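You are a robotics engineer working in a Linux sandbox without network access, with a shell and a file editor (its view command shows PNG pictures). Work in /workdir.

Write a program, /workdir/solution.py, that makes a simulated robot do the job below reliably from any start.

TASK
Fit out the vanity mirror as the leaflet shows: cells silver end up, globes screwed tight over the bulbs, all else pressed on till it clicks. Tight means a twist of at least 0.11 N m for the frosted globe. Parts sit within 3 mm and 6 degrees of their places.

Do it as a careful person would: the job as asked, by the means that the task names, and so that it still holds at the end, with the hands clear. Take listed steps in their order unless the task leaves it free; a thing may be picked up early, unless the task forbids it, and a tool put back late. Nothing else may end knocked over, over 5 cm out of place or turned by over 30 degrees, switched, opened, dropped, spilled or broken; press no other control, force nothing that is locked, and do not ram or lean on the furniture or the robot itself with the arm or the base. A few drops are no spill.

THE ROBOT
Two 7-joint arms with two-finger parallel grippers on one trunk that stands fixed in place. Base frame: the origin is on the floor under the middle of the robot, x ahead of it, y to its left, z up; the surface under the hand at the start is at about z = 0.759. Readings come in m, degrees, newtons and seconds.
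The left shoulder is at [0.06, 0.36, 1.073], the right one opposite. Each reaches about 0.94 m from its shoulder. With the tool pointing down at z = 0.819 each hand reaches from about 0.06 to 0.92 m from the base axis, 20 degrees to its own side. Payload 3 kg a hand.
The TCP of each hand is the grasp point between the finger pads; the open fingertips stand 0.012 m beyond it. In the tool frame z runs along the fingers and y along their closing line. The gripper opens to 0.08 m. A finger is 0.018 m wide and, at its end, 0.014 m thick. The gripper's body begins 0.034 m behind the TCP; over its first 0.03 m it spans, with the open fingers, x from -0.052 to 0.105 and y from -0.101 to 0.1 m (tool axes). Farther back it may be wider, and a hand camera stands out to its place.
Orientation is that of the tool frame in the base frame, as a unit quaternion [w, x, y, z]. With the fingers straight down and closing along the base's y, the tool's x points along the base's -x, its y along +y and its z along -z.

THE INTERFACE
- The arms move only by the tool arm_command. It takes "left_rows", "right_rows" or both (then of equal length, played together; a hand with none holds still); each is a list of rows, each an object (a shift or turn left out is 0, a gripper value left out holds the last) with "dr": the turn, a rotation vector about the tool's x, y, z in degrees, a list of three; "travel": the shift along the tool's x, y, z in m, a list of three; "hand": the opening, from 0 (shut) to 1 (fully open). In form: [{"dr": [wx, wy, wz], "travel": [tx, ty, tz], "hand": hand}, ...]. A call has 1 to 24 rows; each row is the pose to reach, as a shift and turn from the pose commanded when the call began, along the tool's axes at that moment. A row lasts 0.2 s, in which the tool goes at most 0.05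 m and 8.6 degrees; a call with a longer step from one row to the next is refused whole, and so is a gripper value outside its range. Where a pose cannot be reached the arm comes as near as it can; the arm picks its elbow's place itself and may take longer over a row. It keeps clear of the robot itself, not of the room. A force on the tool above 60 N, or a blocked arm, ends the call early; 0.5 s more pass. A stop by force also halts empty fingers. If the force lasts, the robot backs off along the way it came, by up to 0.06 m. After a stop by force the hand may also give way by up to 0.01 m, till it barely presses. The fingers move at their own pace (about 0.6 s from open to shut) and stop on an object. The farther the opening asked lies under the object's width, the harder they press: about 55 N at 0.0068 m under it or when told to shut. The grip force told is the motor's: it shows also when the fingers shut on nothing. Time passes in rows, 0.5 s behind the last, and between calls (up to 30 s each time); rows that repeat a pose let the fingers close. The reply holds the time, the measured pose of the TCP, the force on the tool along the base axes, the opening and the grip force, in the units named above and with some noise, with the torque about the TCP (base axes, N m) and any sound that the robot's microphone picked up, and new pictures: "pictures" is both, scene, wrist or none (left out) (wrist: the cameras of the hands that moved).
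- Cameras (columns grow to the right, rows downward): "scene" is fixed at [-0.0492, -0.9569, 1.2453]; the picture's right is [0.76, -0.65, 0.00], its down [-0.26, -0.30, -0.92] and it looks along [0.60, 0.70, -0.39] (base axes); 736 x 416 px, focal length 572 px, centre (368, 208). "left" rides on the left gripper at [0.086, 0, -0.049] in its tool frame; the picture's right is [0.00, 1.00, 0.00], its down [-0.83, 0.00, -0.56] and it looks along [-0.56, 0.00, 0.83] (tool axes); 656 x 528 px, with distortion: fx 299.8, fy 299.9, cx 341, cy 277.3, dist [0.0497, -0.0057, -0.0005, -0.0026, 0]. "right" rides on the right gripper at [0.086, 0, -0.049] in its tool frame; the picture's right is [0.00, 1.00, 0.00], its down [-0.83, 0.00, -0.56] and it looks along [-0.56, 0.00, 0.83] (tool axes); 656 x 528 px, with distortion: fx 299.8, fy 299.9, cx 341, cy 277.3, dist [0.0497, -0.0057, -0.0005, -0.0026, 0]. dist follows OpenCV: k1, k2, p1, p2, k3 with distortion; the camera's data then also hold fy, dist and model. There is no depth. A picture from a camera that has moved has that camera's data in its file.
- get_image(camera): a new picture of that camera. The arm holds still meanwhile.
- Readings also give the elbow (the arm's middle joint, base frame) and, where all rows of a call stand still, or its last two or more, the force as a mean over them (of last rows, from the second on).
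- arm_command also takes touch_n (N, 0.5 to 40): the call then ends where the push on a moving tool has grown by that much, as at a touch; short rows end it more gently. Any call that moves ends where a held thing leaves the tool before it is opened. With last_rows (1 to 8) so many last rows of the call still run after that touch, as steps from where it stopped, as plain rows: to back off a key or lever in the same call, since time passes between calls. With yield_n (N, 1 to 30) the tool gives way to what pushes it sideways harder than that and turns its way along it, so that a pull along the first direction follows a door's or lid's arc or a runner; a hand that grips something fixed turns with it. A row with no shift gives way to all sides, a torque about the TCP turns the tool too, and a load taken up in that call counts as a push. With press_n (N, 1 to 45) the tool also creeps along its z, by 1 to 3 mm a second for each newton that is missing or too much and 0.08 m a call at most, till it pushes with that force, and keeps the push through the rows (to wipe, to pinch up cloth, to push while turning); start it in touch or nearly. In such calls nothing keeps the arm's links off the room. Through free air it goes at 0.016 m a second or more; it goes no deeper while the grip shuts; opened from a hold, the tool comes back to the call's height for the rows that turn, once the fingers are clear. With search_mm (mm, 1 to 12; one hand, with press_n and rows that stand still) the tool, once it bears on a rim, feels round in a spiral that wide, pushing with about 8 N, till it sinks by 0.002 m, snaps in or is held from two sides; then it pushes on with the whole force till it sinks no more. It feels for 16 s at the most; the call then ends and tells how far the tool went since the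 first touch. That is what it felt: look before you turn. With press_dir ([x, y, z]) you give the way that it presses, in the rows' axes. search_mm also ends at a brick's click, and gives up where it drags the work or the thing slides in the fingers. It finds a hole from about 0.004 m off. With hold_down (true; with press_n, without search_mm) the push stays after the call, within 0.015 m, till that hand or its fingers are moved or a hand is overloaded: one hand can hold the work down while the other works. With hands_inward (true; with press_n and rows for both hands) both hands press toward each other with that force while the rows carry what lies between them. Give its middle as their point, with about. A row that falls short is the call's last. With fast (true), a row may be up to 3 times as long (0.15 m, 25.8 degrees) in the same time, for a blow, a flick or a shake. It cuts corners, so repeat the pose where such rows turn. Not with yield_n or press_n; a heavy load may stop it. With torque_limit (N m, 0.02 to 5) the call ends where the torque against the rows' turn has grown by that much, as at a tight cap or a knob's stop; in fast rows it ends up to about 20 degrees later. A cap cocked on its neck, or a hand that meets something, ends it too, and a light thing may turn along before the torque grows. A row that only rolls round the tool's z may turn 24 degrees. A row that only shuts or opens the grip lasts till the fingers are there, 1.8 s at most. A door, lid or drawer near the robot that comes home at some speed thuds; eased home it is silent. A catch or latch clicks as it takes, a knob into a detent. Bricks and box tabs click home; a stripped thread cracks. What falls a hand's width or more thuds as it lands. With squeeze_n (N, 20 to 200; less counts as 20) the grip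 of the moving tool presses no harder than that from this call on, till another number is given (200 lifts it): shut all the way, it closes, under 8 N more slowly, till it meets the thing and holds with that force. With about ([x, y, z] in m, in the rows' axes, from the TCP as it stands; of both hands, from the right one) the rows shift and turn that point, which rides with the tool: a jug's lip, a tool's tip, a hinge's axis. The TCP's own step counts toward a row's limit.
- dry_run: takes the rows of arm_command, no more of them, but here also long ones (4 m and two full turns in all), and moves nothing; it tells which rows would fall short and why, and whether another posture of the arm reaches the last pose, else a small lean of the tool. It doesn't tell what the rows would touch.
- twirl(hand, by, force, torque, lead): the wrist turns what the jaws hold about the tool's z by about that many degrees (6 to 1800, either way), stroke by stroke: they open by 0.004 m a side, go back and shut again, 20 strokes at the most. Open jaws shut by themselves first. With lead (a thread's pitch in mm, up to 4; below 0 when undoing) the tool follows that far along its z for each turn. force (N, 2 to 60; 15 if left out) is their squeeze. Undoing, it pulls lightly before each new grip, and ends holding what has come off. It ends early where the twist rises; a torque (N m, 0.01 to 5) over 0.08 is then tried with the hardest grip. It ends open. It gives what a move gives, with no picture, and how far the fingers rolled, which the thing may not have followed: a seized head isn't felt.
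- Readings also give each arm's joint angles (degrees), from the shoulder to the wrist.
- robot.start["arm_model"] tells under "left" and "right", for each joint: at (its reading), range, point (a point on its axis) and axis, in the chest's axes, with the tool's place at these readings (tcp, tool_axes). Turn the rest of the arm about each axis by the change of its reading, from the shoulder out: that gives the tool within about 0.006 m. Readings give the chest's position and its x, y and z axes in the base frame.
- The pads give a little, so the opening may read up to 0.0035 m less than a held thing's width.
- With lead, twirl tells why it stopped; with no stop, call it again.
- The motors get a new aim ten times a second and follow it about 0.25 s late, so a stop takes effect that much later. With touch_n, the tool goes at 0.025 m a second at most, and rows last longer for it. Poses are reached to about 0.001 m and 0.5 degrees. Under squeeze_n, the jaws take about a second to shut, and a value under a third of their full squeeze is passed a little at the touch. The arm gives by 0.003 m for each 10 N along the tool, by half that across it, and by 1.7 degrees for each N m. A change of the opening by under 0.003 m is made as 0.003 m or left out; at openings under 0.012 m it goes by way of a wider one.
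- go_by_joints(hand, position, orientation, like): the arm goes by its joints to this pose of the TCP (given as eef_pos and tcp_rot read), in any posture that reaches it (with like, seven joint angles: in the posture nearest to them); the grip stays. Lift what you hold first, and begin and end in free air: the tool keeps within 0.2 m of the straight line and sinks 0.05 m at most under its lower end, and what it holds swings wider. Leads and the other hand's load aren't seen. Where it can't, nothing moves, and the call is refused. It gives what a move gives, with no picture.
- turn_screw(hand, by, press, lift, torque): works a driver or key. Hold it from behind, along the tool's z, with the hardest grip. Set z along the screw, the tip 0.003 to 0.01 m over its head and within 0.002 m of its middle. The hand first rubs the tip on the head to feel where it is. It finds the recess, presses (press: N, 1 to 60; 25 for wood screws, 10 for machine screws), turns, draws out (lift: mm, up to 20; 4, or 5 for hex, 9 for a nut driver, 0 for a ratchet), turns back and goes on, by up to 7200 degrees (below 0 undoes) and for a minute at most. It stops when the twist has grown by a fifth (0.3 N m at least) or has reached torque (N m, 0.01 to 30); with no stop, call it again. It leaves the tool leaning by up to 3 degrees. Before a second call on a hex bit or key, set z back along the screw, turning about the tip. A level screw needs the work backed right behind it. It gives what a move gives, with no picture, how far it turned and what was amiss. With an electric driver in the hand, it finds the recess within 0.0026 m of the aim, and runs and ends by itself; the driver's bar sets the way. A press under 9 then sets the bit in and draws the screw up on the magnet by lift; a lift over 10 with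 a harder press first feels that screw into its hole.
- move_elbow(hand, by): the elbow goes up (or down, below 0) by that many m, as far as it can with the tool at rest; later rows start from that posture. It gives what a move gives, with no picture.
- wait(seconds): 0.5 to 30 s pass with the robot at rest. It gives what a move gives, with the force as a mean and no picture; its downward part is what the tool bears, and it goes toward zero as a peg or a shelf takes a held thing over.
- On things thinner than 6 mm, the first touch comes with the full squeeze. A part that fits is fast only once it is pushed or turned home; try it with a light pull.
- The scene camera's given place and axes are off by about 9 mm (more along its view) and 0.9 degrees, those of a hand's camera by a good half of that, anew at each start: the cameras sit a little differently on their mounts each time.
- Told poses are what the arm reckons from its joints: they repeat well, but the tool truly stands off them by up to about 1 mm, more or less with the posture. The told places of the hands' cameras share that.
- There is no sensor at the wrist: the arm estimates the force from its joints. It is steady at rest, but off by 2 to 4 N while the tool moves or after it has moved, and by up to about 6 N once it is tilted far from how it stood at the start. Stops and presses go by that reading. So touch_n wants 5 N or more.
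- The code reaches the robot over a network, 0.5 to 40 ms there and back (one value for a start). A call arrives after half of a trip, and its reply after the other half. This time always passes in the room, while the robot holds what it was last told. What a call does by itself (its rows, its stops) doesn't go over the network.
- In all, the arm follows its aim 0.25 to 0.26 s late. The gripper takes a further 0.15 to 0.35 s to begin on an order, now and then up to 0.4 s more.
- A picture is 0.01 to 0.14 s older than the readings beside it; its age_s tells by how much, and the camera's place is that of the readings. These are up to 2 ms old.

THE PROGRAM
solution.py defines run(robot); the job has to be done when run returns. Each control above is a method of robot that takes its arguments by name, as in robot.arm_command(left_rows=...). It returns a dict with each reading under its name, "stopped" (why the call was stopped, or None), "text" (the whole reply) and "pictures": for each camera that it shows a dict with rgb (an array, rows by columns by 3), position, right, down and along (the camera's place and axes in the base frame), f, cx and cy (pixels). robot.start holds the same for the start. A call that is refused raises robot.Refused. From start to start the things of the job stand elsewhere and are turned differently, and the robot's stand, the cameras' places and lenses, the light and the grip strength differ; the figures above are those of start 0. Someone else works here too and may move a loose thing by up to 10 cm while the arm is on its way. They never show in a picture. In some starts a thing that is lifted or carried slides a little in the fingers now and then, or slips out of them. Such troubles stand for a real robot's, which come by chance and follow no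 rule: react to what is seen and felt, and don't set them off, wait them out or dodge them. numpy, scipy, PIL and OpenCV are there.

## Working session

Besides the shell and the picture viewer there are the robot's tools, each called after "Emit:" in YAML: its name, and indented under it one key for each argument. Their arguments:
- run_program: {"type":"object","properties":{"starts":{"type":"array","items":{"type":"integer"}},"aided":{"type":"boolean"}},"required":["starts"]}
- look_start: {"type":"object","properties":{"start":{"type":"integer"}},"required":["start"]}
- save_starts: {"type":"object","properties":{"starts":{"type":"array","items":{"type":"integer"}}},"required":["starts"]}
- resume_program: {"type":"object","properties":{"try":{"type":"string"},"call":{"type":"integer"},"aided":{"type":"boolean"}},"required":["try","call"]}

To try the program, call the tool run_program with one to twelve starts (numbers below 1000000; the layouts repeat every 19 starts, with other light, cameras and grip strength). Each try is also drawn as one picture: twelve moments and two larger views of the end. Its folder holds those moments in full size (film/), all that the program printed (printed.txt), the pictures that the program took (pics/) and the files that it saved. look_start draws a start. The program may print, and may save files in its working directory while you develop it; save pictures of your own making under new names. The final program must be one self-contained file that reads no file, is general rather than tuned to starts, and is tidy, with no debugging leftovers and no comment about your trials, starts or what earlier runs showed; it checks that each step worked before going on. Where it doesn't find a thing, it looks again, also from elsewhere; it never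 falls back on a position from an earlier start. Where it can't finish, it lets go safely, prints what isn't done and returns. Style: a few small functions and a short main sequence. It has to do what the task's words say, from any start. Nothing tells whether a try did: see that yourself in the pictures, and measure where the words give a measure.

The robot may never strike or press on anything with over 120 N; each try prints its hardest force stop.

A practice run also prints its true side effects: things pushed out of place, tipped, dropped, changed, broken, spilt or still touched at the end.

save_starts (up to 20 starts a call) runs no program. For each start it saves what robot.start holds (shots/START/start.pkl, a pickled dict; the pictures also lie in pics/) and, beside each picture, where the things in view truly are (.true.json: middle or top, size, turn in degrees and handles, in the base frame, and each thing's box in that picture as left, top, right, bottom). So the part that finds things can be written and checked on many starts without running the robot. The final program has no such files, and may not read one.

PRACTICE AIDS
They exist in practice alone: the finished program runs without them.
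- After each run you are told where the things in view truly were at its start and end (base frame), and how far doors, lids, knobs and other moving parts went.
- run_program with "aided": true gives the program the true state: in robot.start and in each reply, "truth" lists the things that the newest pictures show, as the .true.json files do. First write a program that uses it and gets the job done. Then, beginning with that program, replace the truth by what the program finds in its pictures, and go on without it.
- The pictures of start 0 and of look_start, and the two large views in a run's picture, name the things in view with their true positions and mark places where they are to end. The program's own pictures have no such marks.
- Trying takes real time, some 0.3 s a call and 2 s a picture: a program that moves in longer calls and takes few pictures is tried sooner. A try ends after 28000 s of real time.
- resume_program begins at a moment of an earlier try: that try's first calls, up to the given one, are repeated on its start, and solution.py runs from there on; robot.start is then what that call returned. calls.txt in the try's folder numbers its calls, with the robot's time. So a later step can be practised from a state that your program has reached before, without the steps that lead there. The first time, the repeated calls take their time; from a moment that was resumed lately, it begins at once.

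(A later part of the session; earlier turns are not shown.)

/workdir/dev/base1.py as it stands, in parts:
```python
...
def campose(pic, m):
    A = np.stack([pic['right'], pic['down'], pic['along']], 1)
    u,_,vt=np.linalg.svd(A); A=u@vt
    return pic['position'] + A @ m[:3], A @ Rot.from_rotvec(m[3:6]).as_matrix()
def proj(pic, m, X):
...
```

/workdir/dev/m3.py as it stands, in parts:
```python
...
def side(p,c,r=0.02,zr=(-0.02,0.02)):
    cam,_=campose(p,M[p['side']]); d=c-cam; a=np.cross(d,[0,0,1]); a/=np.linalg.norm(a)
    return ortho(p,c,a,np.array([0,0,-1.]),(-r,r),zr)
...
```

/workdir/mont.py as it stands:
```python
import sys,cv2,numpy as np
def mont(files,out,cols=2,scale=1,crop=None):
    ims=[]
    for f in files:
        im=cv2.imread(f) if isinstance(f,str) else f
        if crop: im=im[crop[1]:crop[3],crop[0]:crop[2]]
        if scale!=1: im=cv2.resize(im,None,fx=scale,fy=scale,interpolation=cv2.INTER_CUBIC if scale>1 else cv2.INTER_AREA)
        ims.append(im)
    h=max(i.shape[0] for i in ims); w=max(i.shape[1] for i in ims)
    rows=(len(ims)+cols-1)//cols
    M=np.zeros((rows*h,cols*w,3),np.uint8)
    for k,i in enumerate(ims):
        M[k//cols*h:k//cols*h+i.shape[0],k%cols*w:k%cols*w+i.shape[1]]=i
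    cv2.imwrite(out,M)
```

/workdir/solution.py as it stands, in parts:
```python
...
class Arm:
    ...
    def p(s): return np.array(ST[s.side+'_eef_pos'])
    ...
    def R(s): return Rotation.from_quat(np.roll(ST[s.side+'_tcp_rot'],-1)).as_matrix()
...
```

```bash
cd /workdir
cat > src/00_head.py <<'E'
"""Fits out the vanity mirror: cells, cover, magnifying mirror, knob, bulbs, globes.

The left hand fits every part. The right hand brings what lies out of the left one's reach
and holds lying parts up for it. Both hand cameras are calibrated on the frame first.
Lengths are in metres and angles in degrees; tables of shapes are in millimetres.
"""
import itertools
from dataclasses import dataclass, field

import cv2
import numpy as np
from scipy import ndimage
from scipy.spatial.transform import Rotation

MM = 0.001
UP = np.array([0.0, 0.0, 1.0])


class Trouble(Exception):
    """A step did not work; the text says how."""


E
cat > src/10_geometry.py <<'E'
# ---------------------------------------------------------------- geometry

def unit(vectors):
    return vectors / np.maximum(np.linalg.norm(vectors, axis=-1, keepdims=True), 1e-12)


def turned(yaw, tilt=0.0, roll=0.0):
    """Rotation matrices from turns about z, then y, then x."""
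    angles = np.stack(np.broadcast_arrays(yaw, tilt, roll), -1)
    return Rotation.from_euler('ZYX', angles, degrees=True).as_matrix()


def attitude(angles):
    """The tool's axes. At zero it points down, with its camera on the robot's side."""
    return turned(*np.asarray(angles, float).T) * [-1.0, 1.0, -1.0]


def heading(vector):
    return np.degrees(np.arctan2(vector[1], vector[0]))


def placed(pose, points):
    """Points given in the axes of a pose (x, y, z, yaw[, tilt, roll]), in the base frame."""
    return pose[:3] + np.asarray(points) @ turned(*pose[3:]).T


def local(pose, points):
    return (np.asarray(points) - pose[:3]) @ turned(*pose[3:])


def lattice(*axes):
    return np.stack(np.meshgrid(*axes, indexing='ij'), -1)


def circle(centre, radius, count=24):
    """Points on a level circle with their tangents, as rows of six numbers."""
    angle = np.arange(count) * 2 * np.pi / count
    out = np.stack([np.cos(angle), np.sin(angle), 0 * angle], 1)
    return np.hstack([(centre + radius * out) * MM, np.cross(UP, out)])


def segment(start, end, step=6.0):
    start, end = np.array(start, float), np.array(end, float)
    count = max(2, round(np.linalg.norm(end - start) / step))
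    share = (np.arange(count)[:, None] + 0.5) / count
    return np.hstack([(start + share * (end - start)) * MM, np.tile(unit(end - start), (count, 1))])


def rectangle(x0, x1, y0, y1, z, step=6.0):
    corners = [(x0, y0, z), (x1, y0, z), (x1, y1, z), (x0, y1, z)]
    return np.vstack([segment(corners[i - 1], corners[i], step) for i in range(4)])


def moved(outline, pose):
    return np.hstack([placed(pose, outline[:, :3]), outline[:, 3:] @ turned(*pose[3:]).T])


E
cat > src/20_view.py <<'E'
# ---------------------------------------------------------------- pictures

@dataclass
class Camera:
    """How far a hand camera sits off its told place, and the colour it gives to white."""
    offset: np.ndarray = field(default_factory=lambda: np.zeros(6))
    white: np.ndarray = field(default_factory=lambda: np.full(3, 200.0))


def pick_pixels(image, pixels, smooth=cv2.INTER_LINEAR):
    flat = np.nan_to_num(pixels, nan=-9.0).astype(np.float32).reshape(-1, 2)
    padded = np.vstack([flat, np.zeros((1024 - len(flat) % 1024, 2), np.float32)])
    values = cv2.remap(image, padded.reshape(-1, 1024, 2), None, smooth, borderMode=cv2.BORDER_REPLICATE)
    return values.reshape(len(padded), -1)[:len(flat)].reshape(pixels.shape[:-1] + image.shape[2:])


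def edge_field(image, blur):
    """Per pixel the direction of its edge, at twice the angle, with a length up to one."""
    image = cv2.GaussianBlur(image, (0, 0), 0.8)
    gx, gy = cv2.Sobel(image, -1, 1, 0) / 8, cv2.Sobel(image, -1, 0, 1) / 8
    doubled = np.dstack([(gy * gy - gx * gx).sum(2), -(2 * gx * gy).sum(2)])
    doubled /= np.linalg.norm(doubled, axis=2, keepdims=True) + 40
    return cv2.GaussianBlur(doubled, (0, 0), blur)


def doubled_angle(directions):
    x, y = np.moveaxis(unit(directions[..., :2]), -1, 0)
    return np.stack([x * x - y * y, 2 * x * y], -1)


class View:
    """One picture of a hand camera, with the pose of the tool when it was taken."""

    def __init__(self, camera, picture, tcp, axes):
        self.camera, self.picture, self.tcp, self.axes = camera, picture, tcp, axes
        self.rgb = cv2.GaussianBlur(picture['rgb'].astype(np.float32), (0, 0), 0.6)
        told = np.stack([picture['right'], picture['down'], picture['along']], 1)
        self.told = Rotation.from_matrix(told).as_matrix()

    @property
    def eye(self):
        return self.picture['position'] + self.told @ self.camera.offset[:3]

    def project(self, points):
        """Pixels of points; those behind the camera or far to its side get none."""
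        axes = self.told @ Rotation.from_rotvec(self.camera.offset[3:]).as_matrix()
        x, y, depth = np.moveaxis((points - self.eye) @ axes, -1, 0)
        depth = np.where(2 * depth > np.hypot(x, y), depth, np.nan)
        x, y, lens = x / depth, y / depth, self.picture
        k1, k2, p1, p2, k3 = lens['dist']
        r2 = x * x + y * y
        gain = 1 + r2 * (k1 + r2 * (k2 + r2 * k3))
        u = x * gain + 2 * p1 * x * y + p2 * (r2 + 2 * x * x)
        v = y * gain + 2 * p2 * x * y + p1 * (r2 + 2 * y * y)
        return np.stack([lens['cx'] + lens['f'] * u, lens['cy'] + lens['fy'] * v], -1)

    def shows(self, pixels, between_fingers=False):
        """Whether pixels lie in the picture, and above the fingertips unless told otherwise."""
        rows, columns = self.rgb.shape[:2]
        if not between_fingers:
            rows = self.project(self.tcp + self.axes @ [0.009, 0.0, 0.013])[1]
        return ((pixels > 4) & (pixels < [columns - 5, rows - 5])).all(-1)

    def trace(self, outline):
        """The pixels of an outline and its directions there."""
        pixels = self.project(outline[..., :3])
        return pixels, unit(self.project(outline[..., :3] + 0.1 * MM * outline[..., 3:]) - pixels)

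    def edges(self, outline, reach):
        """For each point of an outline: its pixel, its normal, and how far along that the edge lies."""
        pixels, along = self.trace(outline)
        normal = along[:, ::-1] * [1, -1]
        steps = np.arange(-reach - 1, reach + 1.01, 0.25)
        line = pixels[:, None] + normal[:, None] * steps[:, None]
        profile = sum(pick_pixels(self.rgb, line + side * along[:, None], cv2.INTER_CUBIC) for side in (-1, 0, 1))
        slope, steps = np.linalg.norm(profile[:, 4:] - profile[:, :-4], axis=2) / 3, steps[3:-3]
        before, here, after = slope[:, :-2], slope[:, 1:-1], slope[:, 2:]
        merit = (here >= before) * (here > after) * (here > 4) * here * np.exp(-(steps / reach) ** 2)
        best = np.arange(len(merit)), merit.argmax(1)
        bend = np.minimum(before[best] - 2 * here[best] + after[best], -1e-6)
        offset = steps[best[1]] + 0.125 * (before[best] - after[best]) / bend
        return pixels, normal, np.where(merit[best] > 0, offset, np.nan)


def fit(model, guess, slack, reaches, between_fingers=False):
    """Adjusts numbers until the outlines made from them lie on the pictures' edges.

    model(numbers) lists (view, outline, which points show); slack is how far each number
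    may be off its guess. Returns the numbers and the share of points that lie on an edge.
    """
    guess, slack = np.array(guess, float), np.array(slack, float)
    numbers, free = guess.copy(), np.flatnonzero(slack)
    for reach in reaches:
        outlines = model(numbers)
        found = [view.edges(outline, reach) for view, outline, _ in outlines]
        pixels, normal, offset = (np.concatenate(column) for column in zip(*found))
        shown = np.concatenate([visible & view.shows(seen[0], between_fingers)
                                for (view, _, visible), seen in zip(outlines, found)])
        used = shown & np.isfinite(offset)
        nudged = []
        for i in free:
            trial = numbers + 0.01 * slack[i] * (np.arange(len(guess)) == i)
            there = np.concatenate([view.project(outline[:, :3]) for view, outline, _ in model(trial)])
            nudged.append(100 * ((there - pixels) * normal).sum(1)[used])
        slopes, miss = np.nan_to_num(np.array(nudged).T), offset[used]
        for _ in range(5):
            weighted = slopes.T / (1 + (miss / max(reach / 4, 0.4)) ** 2)
            step = np.linalg.solve(weighted @ slopes + np.eye(len(free)),
                                   weighted @ offset[used] - (numbers - guess)[free] / slack[free])
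            miss = offset[used] - slopes @ step
        numbers[free] += step * slack[free]
    return numbers, (np.abs(miss) < 0.8).sum() / max(shown.sum(), 20)


def match(view, outline, pose, span, turns, lifts=(0.0,), pitch=1.5 * MM):
    """Slides and turns a flat outline round a pose; returns the pose where it meets most edges."""
    half, shift = int(np.linalg.norm(outline[:, :2], axis=1).max() / pitch) + 20, int(span / pitch)
    steps = np.arange(-half - shift, half + shift + 1) * pitch
    best = (-np.inf, pose)
    for lift in lifts:
        pixels = view.project(pose[:3] + lattice(steps, steps, [lift])[:, :, 0].transpose(1, 0, 2))
        edges = edge_field(pick_pixels(view.rgb, pixels), 1.2) * view.shows(pixels)[..., None]
        for turn in turns:
            trial = pose + [0, 0, lift, turn]
            lines = moved(outline, trial)
            rays = lines[:, :3] - view.eye
            flat = view.eye + rays * (trial[2] - view.eye[2]) / rays[:, 2:]
            column, row = np.clip(np.round((flat - trial[:3])[:, :2] / pitch) + half, 0, 2 * half).astype(int).T
            pattern = np.zeros((2 * half + 1, 2 * half + 1, 2), np.float32)
            pattern[row, column] = doubled_angle(lines[:, 3:])
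            _, score, _, at = cv2.minMaxLoc(cv2.matchTemplate(edges, pattern, cv2.TM_CCORR))
            if score > best[0]:
                best = (score, trial + [(at[0] - shift) * pitch, (at[1] - shift) * pitch, 0, 0])
    return best[1]


E
cat > src/30_frame.py <<'E'
# ---------------------------------------------------------------- the frame
# Its origin is amid the six sockets, level with their tops; y runs from the cell holder to the far end.

SOCKETS = [(x, y) for x in (69, -69) for y in (78, 0, -78)]
CELL_HOLES = [(11.5, -173.6), (-11.5, -173.6)]
HOLDER, STUD, SHAFT = (0, -173.6), (0, 39), (0, -120)
FRAME_HEIGHT = 33 * MM


def frame_outline(covered=()):
    """The frame's sharp edges, without the sockets that carry something."""
    lines = [rectangle(-89, 89, -98, 104, -11, 5), rectangle(-79.8, 79.8, -192.1, -155.1, 0.8, 4)]
    for x, y in SOCKETS:
        if (x, y) not in covered:
            lines += [circle([x, y, 0], 10), circle([x, y, -1.5], 4.3, 16)]
        lines.append(circle([x, y, -10.3], 14.7))
    return np.vstack(lines)


def fit_frame(view, outline, pose, slack, reaches):
    return fit(lambda trial: [(view, moved(outline, trial), True)], pose, slack, reaches)


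def find_frame(view, guess, span, turn):
    """The frame's pose in a picture of a camera that need not be calibrated."""
    outline = frame_outline()
    pose = match(view, outline, guess, span, np.arange(-turn, turn + 1, 2.0), np.arange(-20, 21, 10) * MM)
    pose = match(view, outline, pose, 10 * MM, np.arange(-2, 2.1, 1.0), np.arange(-8, 9, 4) * MM)
    return fit_frame(view, outline, np.r_[pose, 0, 0], [0.005, 0.005, 0.01, 2, 1, 1], (5, 4, 3, 2, 2))


def calibrate(views, guess):
    """Finds the camera's true place on the hand from pictures of the frame; returns the frame's pose."""
    camera, outline = views[0].camera, frame_outline()
    found = [(view, *find_frame(view, guess, 35 * MM, 2)) for view in views]
    found = [(view, view.project(placed(pose, outline[:, :3]))) for view, pose, share in found if share > 0.4]
    if len(found) < 3:
        raise Trouble('the frame does not show well enough to calibrate a camera')

    def model(numbers):
        camera.offset = numbers[4:]
        return [(view, moved(outline, numbers[:4]), True) for view, _ in found]

    def misses(numbers):
        return np.concatenate([(view.project(lines[:, :3]) - pixels)[view.shows(pixels)].ravel()
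                               for (view, lines, _), (_, pixels) in zip(model(numbers), found)])

    slack = np.r_[0.01, 0.01, 0.01, 1.0, [0.006] * 3, [0.01] * 3]
    rough = least_squares(misses, np.r_[guess, camera.offset], x_scale=slack, loss='soft_l1').x
    numbers, share = fit(model, rough, slack, (4, 3, 2, 2))
    camera.offset = numbers[4:]
    return numbers[:4], share


E
sed -i 's/^from scipy import ndimage/from scipy import ndimage\nfrom scipy.optimize import least_squares/' src/00_head.py
cat > dev/off.py <<'E'
import glob,pickle,sys,time,os
sys.path.insert(0,'/workdir')
exec(''.join(open(f).read() for f in sorted(glob.glob('/workdir/src/*.py'))))
from mont import mont
np.set_printoptions(precision=2,suppress=True,linewidth=200)
SETS={int(f.split('start')[1].split('/')[0]):f for f in sorted(glob.glob('/workdir/runs/01[1-4]_start*/shots.pkl'))}
def load(s,cal=True):
    sh=pickle.load(open(SETS[s],'rb')); cams={'left':Camera(),'right':Camera()}
    vs=[View(cams[p['side']],p,p['p'],p['R']) for p in sh]
    for v in vs: v.tag,v.side,v.truth=v.picture['tag'],v.picture['side'],v.picture['truth'] or []
    fr=None
    if cal:
        c=pickle.load(open('/workdir/dev/cal/%d.pkl'%s,'rb')); fr=c['frame']
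        for k in cams: cams[k].offset=c[k]
    return vs,cams,fr
def truth(vs):
    T={}
    for v in vs:
        for t in v.truth:
            k=[k for k in T if k[0]==t['name'] and np.linalg.norm(np.array(k[1])-t['centre'])<0.006]
            if not k: T[(t['name'],tuple(t['centre']))]=t
    return list(T.values())
def draw(view,pts,scale=2,im=None,col=(0,255,0)):
    if im is None: im=cv2.resize(view.picture['rgb'][...,::-1],None,fx=scale,fy=scale,interpolation=cv2.INTER_CUBIC)
    for u in (view.project(pts[:,:3])+.5)*scale-.5:
        if np.isfinite(u).all() and abs(u).max()<1e4: cv2.circle(im,(int(round(u[0])),int(round(u[1]))),1,col,-1)
    return im
def crop(view,pt,half,size=240,pts=None):
    u=view.project(np.array(pt)); h=half/np.linalg.norm(pt-view.eye)*330; k=size/2/h
    M=np.array([[k,0,size/2-k*u[0]],[0,k,size/2-k*u[1]]]); im=cv2.warpAffine(view.picture['rgb'][...,::-1],M,(size,size),flags=cv2.INTER_CUBIC)
    if pts is not None:
        for q in view.project(pts[:,:3])*k+M[:,2]:
            if np.isfinite(q).all(): cv2.circle(im,(int(round(q[0])),int(round(q[1]))),1,(255,0,255),-1)
    return im
E
mkdir -p dev/cal; cat > dev/t1.py <<'E'
from off import *
for s in SETS:
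    vs,cams,_=load(s,False); t0=time.time()
    pose,share=find_frame(vs[0],np.array([0.6,0.2,0.793,0.]),0.18,24)
    t1=time.time()
    fl,sl=calibrate([v for v in vs if v.tag=='cal' and v.side=='left'],pose[:4])
    fr,sr=calibrate([v for v in vs if v.tag=='cal' and v.side=='right'],fl)
    t=[t for t in truth(vs) if 'frame' in t['name']][0]; tr=np.r_[placed(np.r_[t['centre'][:2],t['foot_top_z'][0],t['yaw']+90],[0,.041,.033]),t['yaw']+90]
    k=np.array([1e3,1e3,1e3,1])
    print(s,'%.2f %.2f %.2f'%(share,sl,sr),'L-true',(fl-tr)*k,'R-L',(fr-fl)*k,'oL',cams['left'].offset*1e3,'oR',cams['right'].offset*1e3,'%.1f %.1f'%(t1-t0,time.time()-t1))
    pickle.dump({'frame':fl,'frameR':fr,**{k:c.offset for k,c in cams.items()}},open('/workdir/dev/cal/%d.pkl'%s,'wb'))
E
cd dev && python t1.py
```

```text
Traceback (most recent call last):
  File "/workdir/dev/t1.py", line 6, in <module>
    fl,sl=calibrate([v for v in vs if v.tag=='cal' and v.side=='left'],pose[:4])
          ~~~~~~~~~^^^^^^^^^^^^^^^^^^^^^^^^^^^^^^^^^^^^^^^^^^^^^^^^^^^^^^^^^^^^^
  File "<string>", line 265, in calibrate
ValueError: could not broadcast input array from shape (3876,) into shape (5400,)
```

```bash
cd /workdir && python - <<'E'
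import re
s=open('src/30_frame.py').read()
s=s.replace("""    found = [(view, view.project(placed(pose, outline[:, :3]))) for view, pose, share in found if share > 0.4]
""","""    found = [(view, view.project(placed(pose, outline[:, :3]))) for view, pose, share in found if share > 0.4]
    shown = [view.shows(pixels) for view, pixels in found]
""")
s=s.replace("""(view.project(lines[:, :3]) - pixels)[view.shows(pixels)].ravel()
                               for (view, lines, _), (_, pixels) in zip(model(numbers), found)])""","""(view.project(lines[:, :3]) - pixels)[inside].ravel()
                               for (view, lines, _), (_, pixels), inside in zip(model(numbers), found, shown)])""")
open('src/30_frame.py','w').write(s)
E
cd dev && python t1.py
```

```text
20 0.89 0.85 0.88 L-true [ 0.15  0.84 -0.07 -0.24] R-L [ 0.56  0.06 -0.06  0.2 ] oL [-3.57  0.96  0.71 -1.06 -0.3   0.4 ] oR [-0.07  2.46 -1.71  2.74 10.85 -9.93] 1.9 4.1
24 0.90 0.83 0.86 L-true [-1.66 -0.25  0.75  1.06] R-L [ 0.02  0.69 -0.66 -0.43] oL [  1.4   -0.38  -1.4   -8.93  11.9  -13.9 ] oR [-3.38  4.54 -4.73 -1.22 -6.38  2.17] 1.9 4.0
19 0.90 0.88 0.88 L-true [0.28 0.77 1.   0.22] R-L [ 0.12  0.14  0.11 -0.02] oL [ 1.53 -2.15  4.92 -9.65 -0.1  -7.35] oR [  2.28  -1.68  -6.9    4.05  -0.24 -11.05] 1.8 3.9
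21 0.88 0.83 0.86 L-true [-0.24  0.06 -0.53  0.42] R-L [0.27 0.14 1.99 0.03] oL [ 3.28 -2.53  0.33  4.93 -2.31  3.03] oR [-0.93 -1.69 -1.76  4.65 11.91 -0.01] 1.8 4.0
22 0.91 0.84 0.87 L-true [-0.71  1.14  0.57 -0.07] R-L [ 1.03 -0.83 -1.06 -0.4 ] oL [ -5.35  -0.04 -10.62  -4.43  -3.4    0.36] oR [ -1.47   0.72   8.79  -5.92  -7.16 -11.29] 1.9 4.1
25 0.81 0.82 0.85 L-true [-0.77  0.62 -0.29  0.45] R-L [ 0.99 -0.93 -0.06 -0.51] oL [-3.45  3.35 -1.21  9.33  3.3  -5.05] oR [-0.86  7.    2.55  0.52 -5.81  4.78] 1.8 3.9
28 0.87 0.83 0.83 L-true [ 0.45 -1.15 -0.12  0.15] R-L [ 0.18  0.03 -0.14 -0.11] oL [ 1.87 -0.86  0.25 -2.96  6.83  5.23] oR [  1.37   4.86   4.51 -11.34  -2.38   2.13] 1.9 3.8
29 0.86 0.87 0.89 L-true [ 0.53  0.46  0.38 -0.17] R-L [ 0.61 -0.88 -0.21 -0.31] oL [-0.27 -1.13  3.69 -6.92  1.97 -2.11] oR [ 3.7   2.18  4.27 -7.87 -0.98  7.68] 1.8 3.9
31 0.82 0.79 0.87 L-true [-0.53  0.14 -0.74 -0.08] R-L [ 1.77 -0.24  1.25 -0.41] oL [ 4.95  0.98 -7.97 -5.51 10.83 -9.22] oR [ 1.11  0.39 -3.67 -8.4  -4.74 -5.49] 1.7 3.9
34 0.86 0.86 0.81 L-true [-0.54  0.53  0.32  0.35] R-L [ 0.33 -0.27  0.34 -0.05] oL [  1.22  -6.29   1.65  -9.18 -13.64   4.66] oR [-0.89 -1.47 15.86 -5.4   0.53  1.89] 1.8 3.9
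36 0.80 0.83 0.88 L-true [-0.86 -0.76  0.44  0.61] R-L [ 0.73 -0.09 -0.22 -0.18] oL [-2.37 -0.32 -2.47  5.3   8.31  1.36] oR [ 5.   -1.95  5.42 -4.31  5.36  1.99] 1.8 3.8
37 0.84 0.83 0.83 L-true [-1.    0.5   0.17  0.57] R-L [ 0.39  0.06  0.82 -0.64] oL [-2.64  3.58 -8.6   0.81 -0.92 -9.95] oR [  3.34   3.15  -7.93  13.28 -12.89   6.25] 1.7 3.6
```

```bash
cd /workdir/dev && cat > t2.py <<'E'
from off import *
ims=[]
for s in SETS:
    vs,cams,fr=load(s)
    for side in ('left','right'):
        v=[v for v in vs if v.side==side and v.picture['w']<0.002][0]
        ys=np.arange(-25,25,0.2)*MM; zs=np.arange(16,-30,-0.2)*MM
        P=lattice([0.0087],ys,zs)[0].transpose(1,0,2)
        im=pick_pixels(v.picture['rgb'],v.project(v.tcp+P@v.axes.T),cv2.INTER_CUBIC)[...,::-1].copy()
        im=(255*(im/255.)**0.6).astype(np.uint8)
        for y in (-8.1,8.1): cv2.line(im,(int((y+25)*5),0),(int((y+25)*5),20),(0,0,255),1); cv2.line(im,(int((y+25)*5),70),(int((y+25)*5),80),(0,0,255),1)
        for z in (10,-5.6): cv2.line(im,(115,int((16-z)*5)),(135,int((16-z)*5)),(0,255,0),1); cv2.line(im,(50,int((16-z)*5)),(70,int((16-z)*5)),(0,255,0),1)
        ims.append(im)
mont(ims,'../v/a.png',6)
E
python t2.py
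```

```text
(no output)
```

View /workdir/v/a.png

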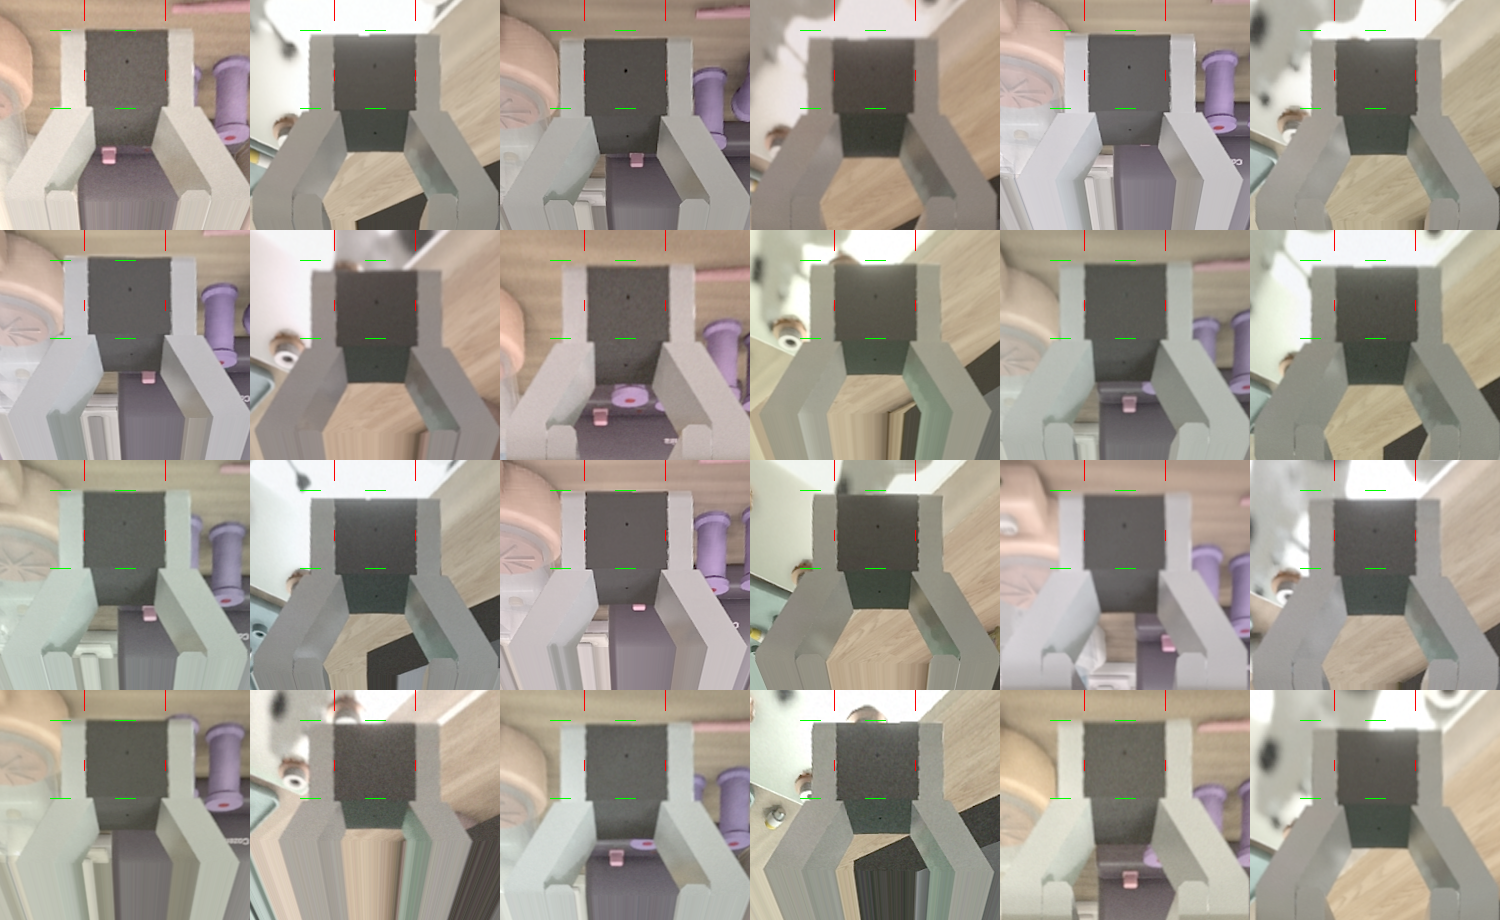

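```bash
cd /workdir/dev && cat > t2.py <<'E'
from off import *
ims=[]
for s in list(SETS)[:5]:
    vs,cams,fr=load(s)
    for side,w in (('left',0.04),('right',0.08)):
        v=[v for v in vs if v.side==side and abs(v.picture['w']-w)<0.002 and v.tag=='cal'][0]
        ys=np.arange(-65,65,0.18)*MM; zs=np.arange(16,-25,-0.18)*MM
        P=lattice([0.0087],ys,zs)[0].transpose(1,0,2)
        im=pick_pixels(v.picture['rgb'],v.project(v.tcp+P@v.axes.T),cv2.INTER_CUBIC)[...,::-1].copy()
        im=(255*(im/255.)**0.6).astype(np.uint8); h=v.picture['w']*500
        for y in (-8.1-h,8.1+h,h,-h): cv2.line(im,(int((y+65)/.18),0),(int((y+65)/.18),20),(0,0,255),1)
        for z in (9.3,-6): cv2.line(im,(300,int((16-z)/.18)),(420,int((16-z)/.18)),(0,255,0),1)
        ims.append(im)
mont(ims,'../v/a.png',2)
E
python t2.py
```

```text
(no output)
```

View /workdir/v/a.png

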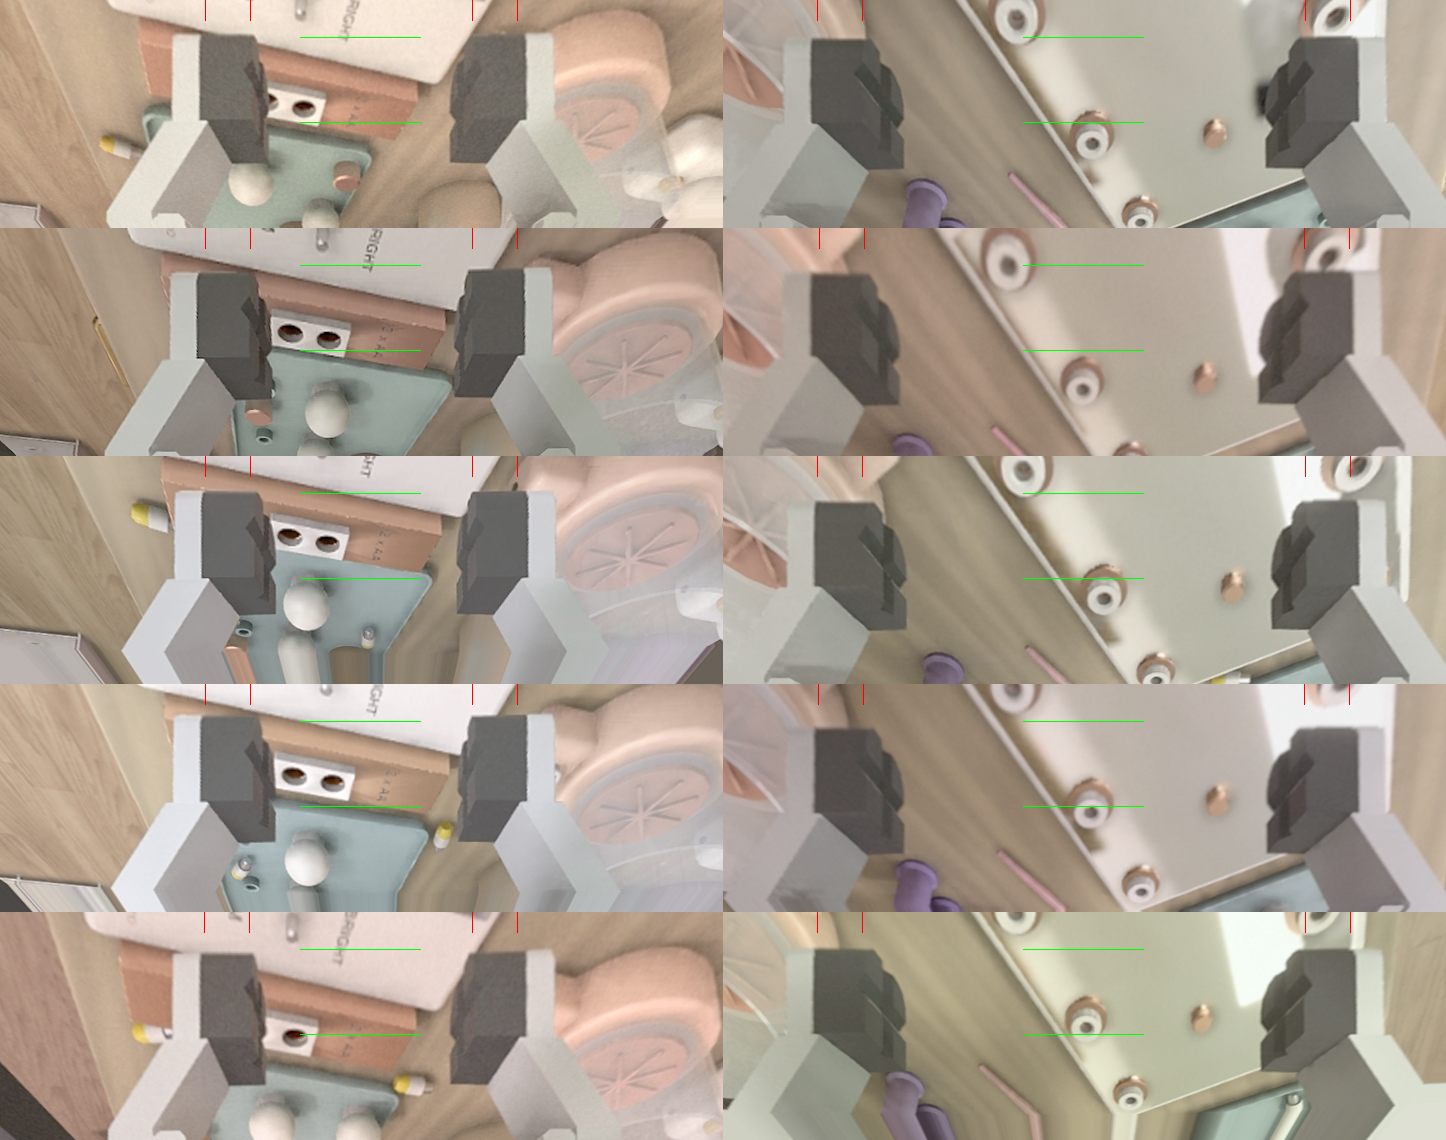

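```bash
cd /workdir/dev && cat > t3.py <<'E'
from off import *
def fo(v,x0,b,zt,zr):
    L=[]; h=v.picture['w']*500
    for s in (-1,1):
        L+=[segment([x0,s*(h+b),-4],[x0,s*(h+b),7],1),segment([x0,s*(h+1.5),zt],[x0,s*(h+8),zt],0.6),segment([-x0,s*(h+1),zr],[-x0,s*(h+5),zr],0.6)]
    L=np.vstack(L); return np.hstack([v.tcp+L[:,:3]@v.axes.T,L[:,3:]@v.axes.T])
def fo2(v,*a):
    h=v.picture['w']*500; x0,b,zt,zr=a; P=[];T=[]
    for s in (-1,1):
        for z in np.linspace(-4,7,12): P.append([x0,s*(h+b),z]);T.append([0,0,1])
        for y in np.linspace(1.5,8,10): P.append([x0,s*(h+y),zt]);T.append([0,1,0])
        for y in np.linspace(1,5,6): P.append([-x0,s*(h+y),zr]);T.append([0,1,0])
    return np.hstack([v.tcp+np.array(P)*MM@v.axes.T,np.array(T)@v.axes.T])
for side in ('left','right'):
  R=[]
  for s in SETS:
    vs,cams,fr=load(s)
    V=[v for v in vs if v.side==side and v.picture['w']>0.03 and v.tag=='cal']
    x,sh=fit(lambda a:[(v,fo2(v,*a),True) for v in V],[8.7,9.1,9.0,-6.0],[2,2,2,2],(8,6,4,3,2),True)
    R.append(x); print(side,s,x,'%.2f'%sh)
  print(np.mean(R,0),np.std(R,0))
E
python t3.py
```

```text
left 20 [10.78  8.58  8.27 -4.57] 0.74
left 24 [ 8.67  9.6   8.75 -7.14] 0.56
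left 19 [ 5.13 11.21 11.8  -7.4 ] 0.46
left 21 [ 5.82 10.67 12.43 -6.16] 0.61
left 22 [11.14  8.46  7.1  -5.08] 0.71
left 25 [ 9.48  9.24  9.08 -5.18] 0.82
left 28 [ 9.    9.15  9.67 -5.23] 0.82
left 29 [ 8.81  9.72  9.59 -5.65] 0.73
left 31 [ 7.87  9.63  9.93 -6.21] 0.68
left 34 [ 7.56  9.9  10.66 -6.04] 0.81
left 36 [ 8.94  9.26  9.16 -5.78] 0.89
left 37 [ 8.66  9.48  9.34 -6.03] 0.62
[ 8.49  9.58  9.65 -5.87] [1.67 0.74 1.39 0.79]
right 20 [ 8.83  9.38  9.23 -5.82] 0.92
right 24 [ 6.23 10.59 10.33 -7.96] 0.68
right 19 [ 6.2  10.62  9.97 -8.22] 0.69
right 21 [ 9.41  9.06  7.58 -6.72] 0.84
right 22 [ 8.1   9.55  9.87 -6.07] 0.96
right 25 [ 8.16  9.45  9.07 -6.56] 0.87
right 28 [ 8.23  9.5   8.58 -7.1 ] 0.98
right 29 [ 8.59  9.59  9.53 -5.85] 0.88
right 31 [ 7.61  9.83  9.07 -7.4 ] 0.99
right 34 [ 9.    9.16  9.52 -5.54] 0.75
right 36 [ 6.28 11.03 10.91 -7.07] 0.65
right 37 [ 6.29 10.42  9.71 -8.36] 0.85
[ 7.74  9.85  9.45 -6.89] [1.15 0.62 0.82 0.92]
```

```bash
cd /workdir && python - <<'E'
s=open('src/30_frame.py').read()
i=s.index('def calibrate')
s=s[:i]+'''def finger_outline(view):
    """The edges of the open finger pads that the hand's own camera sees."""
    lines = []
    for side in (-1, 1):
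        pad = side * view.opening / 2 / MM
        lines += [segment([8.7, pad + side * 9.4, -4], [8.7, pad + side * 9.4, 7], 0.5),
                  segment([8.7, pad + side * 1.5, 9.3], [8.7, pad + side * 8, 9.3], 0.3),
                  segment([-8.7, pad + side, -6], [-8.7, pad + side * 5, -6], 0.3)]
    lines = np.vstack(lines)
    return np.hstack([view.tcp + lines[:, :3] @ view.axes.T, lines[:, 3:] @ view.axes.T])


def calibrate(views, guess):
    """Finds a camera's true place from pictures of the frame and the fingers; returns the frame's pose."""
    camera, outline = views[0].camera, frame_outline()
    found = [(view, *find_frame(view, guess, 35 * MM, 2)) for view in views]
    found = [(view, view.project(placed(pose, outline[:, :3]))) for view, pose, share in found if share > 0.4]
    if len(found) < 3:
        raise Trouble('the frame does not show well enough to calibrate a camera')
    shown = [view.shows(pixels) for view, pixels in found]
    fingers = [(view, finger_outline(view), True) for view, _ in found if view.opening > 0.03]

    def misses(numbers):
        camera.offset = numbers[4:]
        return np.concatenate([(view.project(placed(numbers[:4], outline[:, :3])) - pixels)[inside].ravel()
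                               for (view, pixels), inside in zip(found, shown)])

    def model(numbers):
        camera.offset = numbers[4:10]
        return fingers + [(view, moved(outline, numbers[:4] + [*arm_error, 0]), inside)
                          for (view, _), arm_error, inside in zip(found, numbers[10:].reshape(-1, 3), shown)]

    slack = np.r_[0.01, 0.01, 0.01, 1.0, [0.006] * 3, [0.01] * 3]
    rough = least_squares(misses, np.r_[guess, camera.offset], x_scale=slack, loss='soft_l1').x
    errors = np.ones(3 * len(found))
    numbers, share = fit(model, np.r_[rough, 0 * errors], np.r_[slack, 0.1 * MM * errors], (7, 5, 4, 3, 2, 2), True)
    camera.offset = numbers[4:10]
    if DEBUG: print('   fingers', fit(lambda n: fingers, [0], [1], (2,), True)[1], numbers[10:] * 1000)
    return numbers[:4], share


'''
open('src/30_frame.py','w').write(s)
s=open('src/20_view.py').read()
s=s.replace("tcp, axes):\n        self.camera, self.picture, self.tcp, self.axes = camera, picture, tcp, axes","tcp, axes, opening):\n        self.camera, self.picture, self.tcp, self.axes, self.opening = camera, picture, tcp, axes, opening")
open('src/20_view.py','w').write(s)
s=open('dev/off.py').read()
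s=s.replace("p['p'],p['R'])","p['p'],p['R'],p['w'])").replace("import glob","DEBUG=True\nimport glob")
open('dev/off.py','w').write(s)
E
cd dev; python t1.py | cut -c1-190
```

```text
   fingers 0.7397660818713451 [ 0.07 -0.03  0.02 -0.13 -0.03  0.02 -0.07 -0.1  -0.12  0.08  0.08 -0.01  0.05  0.07  0.09]
   fingers 0.9868421052631579 [ 0.01 -0.05 -0.01 -0.05  0.02  0.02 -0.03  0.05 -0.    0.07 -0.02 -0.01]
20 0.89 0.84 0.89 L-true [ 0.21  0.77  0.42 -0.26] R-L [ 1.12  0.22 -0.56 -0.09] oL [-4.13  1.31  0.32 -0.46  1.12  1.33] oR [ 0.45  2.57 -1.71  3.12  8.57 -5.16] 2.0 4.4
   fingers 0.7397660818713451 [-0.19 -0.03  0.02  0.   -0.11  0.13  0.28  0.23 -0.32 -0.17  0.11 -0.04  0.08 -0.2   0.21]
   fingers 0.868421052631579 [-0.01  0.12  0.08 -0.03 -0.11 -0.03 -0.05  0.04 -0.06  0.08 -0.05  0.01]
24 0.90 0.85 0.85 L-true [-1.24 -0.23 -0.43  0.51] R-L [ 0.06  0.72 -0.12 -0.13] oL [ 2.15 -0.7  -0.27 -8.85  9.04 -4.65] oR [-2.46  3.68 -4.19 -3.78 -9.68  5.42] 2.0 4.5
   fingers 0.6228070175438597 [ 0.09  0.04  0.06 -0.2   0.04 -0.07 -0.01 -0.1   0.04  0.14  0.02 -0.03 -0.01 -0.   -0.  ]
   fingers 1.0 [-0.05  0.07  0.01  0.07  0.06 -0.02  0.01 -0.07  0.02 -0.03 -0.06 -0.  ]
19 0.90 0.85 0.90 L-true [0.21 0.64 1.1  0.35] R-L [ 0.25  0.18 -0.56 -0.16] oL [ 0.64 -2.16  4.82 -9.91  2.56 -8.77] oR [  1.71  -2.75  -6.21   1.12   1.54 -10.33] 2.0 4.5
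   fingers 0.6812865497076024 [ 0.04 -0.18  0.05 -0.16 -0.    0.01 -0.08 -0.04 -0.04  0.15 -0.05  0.01  0.06  0.27 -0.02]
   fingers 0.8552631578947368 [ 0.07  0.06 -0.01 -0.02  0.02 -0.03 -0.06  0.03  0.02  0.01 -0.11  0.02]
21 0.88 0.81 0.85 L-true [-0.2  -0.    0.42  0.37] R-L [ 0.56  0.06  0.33 -0.08] oL [ 2.83 -1.72 -0.55  6.66 -1.38  4.46] oR [-0.8  -2.67 -1.03  2.2  11.12  2.66] 1.9 4.3
   fingers 0.7602339181286549 [ 0.05 -0.15  0.12 -0.08  0.05 -0.03  0.09  0.06 -0.1   0.04  0.09 -0.05 -0.11 -0.05  0.06]
   fingers 0.9692982456140351 [ 0.11 -0.06  0.03 -0.04  0.   -0.01 -0.12  0.03 -0.03  0.04  0.03  0.02]
22 0.91 0.84 0.89 L-true [-0.61  1.01  0.27 -0.21] R-L [ 1.04 -0.78 -0.32 -0.32] oL [ -5.55  -0.22 -10.28  -4.64  -3.16   3.05] oR [ -1.43   0.55   8.4   -7.07  -7.48 -10.38] 2.0 4.4
   fingers 0.8654970760233918 [-0.1  -0.24  0.07  0.01  0.03 -0.03  0.08 -0.06 -0.02 -0.02  0.1  -0.07  0.03  0.16  0.05]
   fingers 0.868421052631579 [-0.    0.08  0.03  0.03 -0.06 -0.03 -0.03 -0.07 -0.02 -0.    0.05  0.02]
25 0.81 0.83 0.83 L-true [-0.69  0.6  -0.09  0.37] R-L [ 0.55 -0.88 -0.21 -0.25] oL [-3.43  3.84 -1.31 11.01  2.95 -3.61] oR [-1.16  6.21  2.52 -2.84 -4.33  1.96] 1.9 4.3
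   fingers 0.827485380116959 [ 0.05 -0.02  0.05  0.05 -0.07  0.05 -0.12 -0.1  -0.08  0.03  0.02 -0.14 -0.01  0.16  0.13]
   fingers 0.9780701754385965 [ 0.13  0.17  0.05 -0.08 -0.06 -0.03 -0.12 -0.04 -0.06  0.07 -0.06  0.03]
28 0.87 0.83 0.86 L-true [ 0.44 -1.09  0.52  0.2 ] R-L [ 0.25 -0.03 -1.37 -0.14] oL [ 1.78 -0.54 -0.33 -2.78  7.26  4.53] oR [  1.2    3.92   5.09 -14.23  -1.73   1.84] 1.9 4.4
   fingers 0.7543859649122807 [-0.1  -0.02 -0.02 -0.07 -0.1   0.14  0.11 -0.08 -0.05  0.06  0.11 -0.12  0.    0.09  0.05]
   fingers 0.956140350877193 [ 0.01 -0.03 -0.06 -0.01  0.02  0.03  0.01 -0.01  0.02 -0.01  0.02  0.02]
29 0.86 0.86 0.89 L-true [ 0.55  0.44  0.41 -0.08] R-L [ 0.33 -0.81 -0.09 -0.26] oL [-0.6  -0.55  3.77 -4.91  3.19 -3.42] oR [ 3.32  2.31  4.14 -7.59  0.58  5.59] 1.9 4.3
   fingers 0.6491228070175439 [ 0.12 -0.19  0.07  0.07  0.05  0.05 -0.11 -0.03 -0.07  0.02  0.1  -0.15 -0.1   0.07  0.09]
   fingers 0.9342105263157895 [-0.    0.09  0.    0.05 -0.05 -0.01 -0.01 -0.01  0.03 -0.04 -0.03 -0.02]
31 0.82 0.80 0.87 L-true [-0.51  0.13 -0.45 -0.12] R-L [ 1.51 -0.24  0.41 -0.27] oL [ 4.91  0.79 -8.3  -6.76 10.76 -8.4 ] oR [  0.93  -0.6   -3.12 -11.23  -3.87  -7.12] 1.9 4.3
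   fingers 0.8742690058479532 [-0.09 -0.01  0.16 -0.05 -0.06 -0.01 -0.03 -0.07 -0.12  0.08  0.05 -0.06  0.1   0.09  0.02]
   fingers 0.8596491228070176 [ 0.01 -0.02 -0.01  0.    0.03 -0.03 -0.03 -0.05  0.03  0.02  0.04  0.01]
34 0.86 0.86 0.83 L-true [-0.48  0.53  0.74  0.3 ] R-L [ 0.23 -0.28  0.32  0.05] oL [  1.04  -5.82   1.32  -7.92 -13.26   5.62] oR [-1.12 -1.25 15.48 -5.1   1.22  1.42] 1.9 4.1
   fingers 0.847953216374269 [ 0.09 -0.12 -0.03  0.    0.04 -0.01 -0.02  0.03  0.04 -0.04  0.06 -0.06 -0.04 -0.01  0.06]
   fingers 0.7894736842105263 [-0.1   0.05 -0.08  0.03  0.06 -0.04  0.06 -0.07  0.11  0.01 -0.04  0.02]
36 0.80 0.84 0.88 L-true [-0.8  -0.77  0.46  0.56] R-L [ 0.92 -0.03 -0.39 -0.23] oL [-2.37 -0.25 -2.49  5.48  8.14  2.42] oR [ 4.69 -1.78  5.58 -3.4   6.17  4.39] 1.8 4.1
   fingers 0.5964912280701754 [-0.04 -0.07  0.03  0.12 -0.02  0.07 -0.1   0.02 -0.06 -0.04  0.11 -0.08  0.06 -0.03  0.04]
   fingers 0.9342105263157895 [ 0.06  0.23  0.05  0.04 -0.1  -0.06 -0.09 -0.15 -0.04 -0.01  0.02  0.05]
37 0.84 0.82 0.86 L-true [-0.92  0.54  0.26  0.46] R-L [-0.37 -0.01  0.33 -0.2 ] oL [-2.29  3.56 -8.69  0.47 -2.14 -8.48] oR [ 2.36  1.39 -7.51  7.12 -8.93  1.  ] 1.9 4.3
```

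```bash
cd /workdir && sed -i 's/0.1 \* MM \* errors/0.25 * MM * errors/' src/30_frame.py && cd dev && python t1.py | grep fingers | cut -c10-16 | tr '\n' ' ' && cat > t4.py <<'E'
from off import *
ims=[]
for name in ('cell','cover','knob','magni','bulb','globe'):
    n=0
    for s in SETS:
        vs,cams,fr=load(s); T=[t for t in truth(vs) if name in t['name']]
        c=[(np.linalg.norm(t['centre']-v.eye),i,j) for i,v in enumerate(vs) for j,t in enumerate(T) if v.shows(v.project(np.array(t['centre'])+[0.02,0,0.01]))and v.shows(v.project(np.array(t['centre'])-[0.02,0,0]))]
        if c and n<7:
            d,i,j=min(c); ims.append(crop(vs[i],np.array(T[j]['centre']),0.034 if name!='bulb' else 0.022,220)); n+=1
    ims+=[ims[-1]*0]*(7-n)
mont(ims,'../v/a.png',7)
E
python t4.py
```

```text
s 0.807 s 0.991 s 0.809 s 0.885 s 0.643 s 1.0 [ s 0.771 s 0.850 s 0.798 s 0.973 s 0.871 s 0.868 s 0.827 s 0.973 s 0.821 s 0.951 s 0.637 s 0.951 s 0.871 s 0.859 s 0.847 s 0.789 s 0.605 s 0.942 
```

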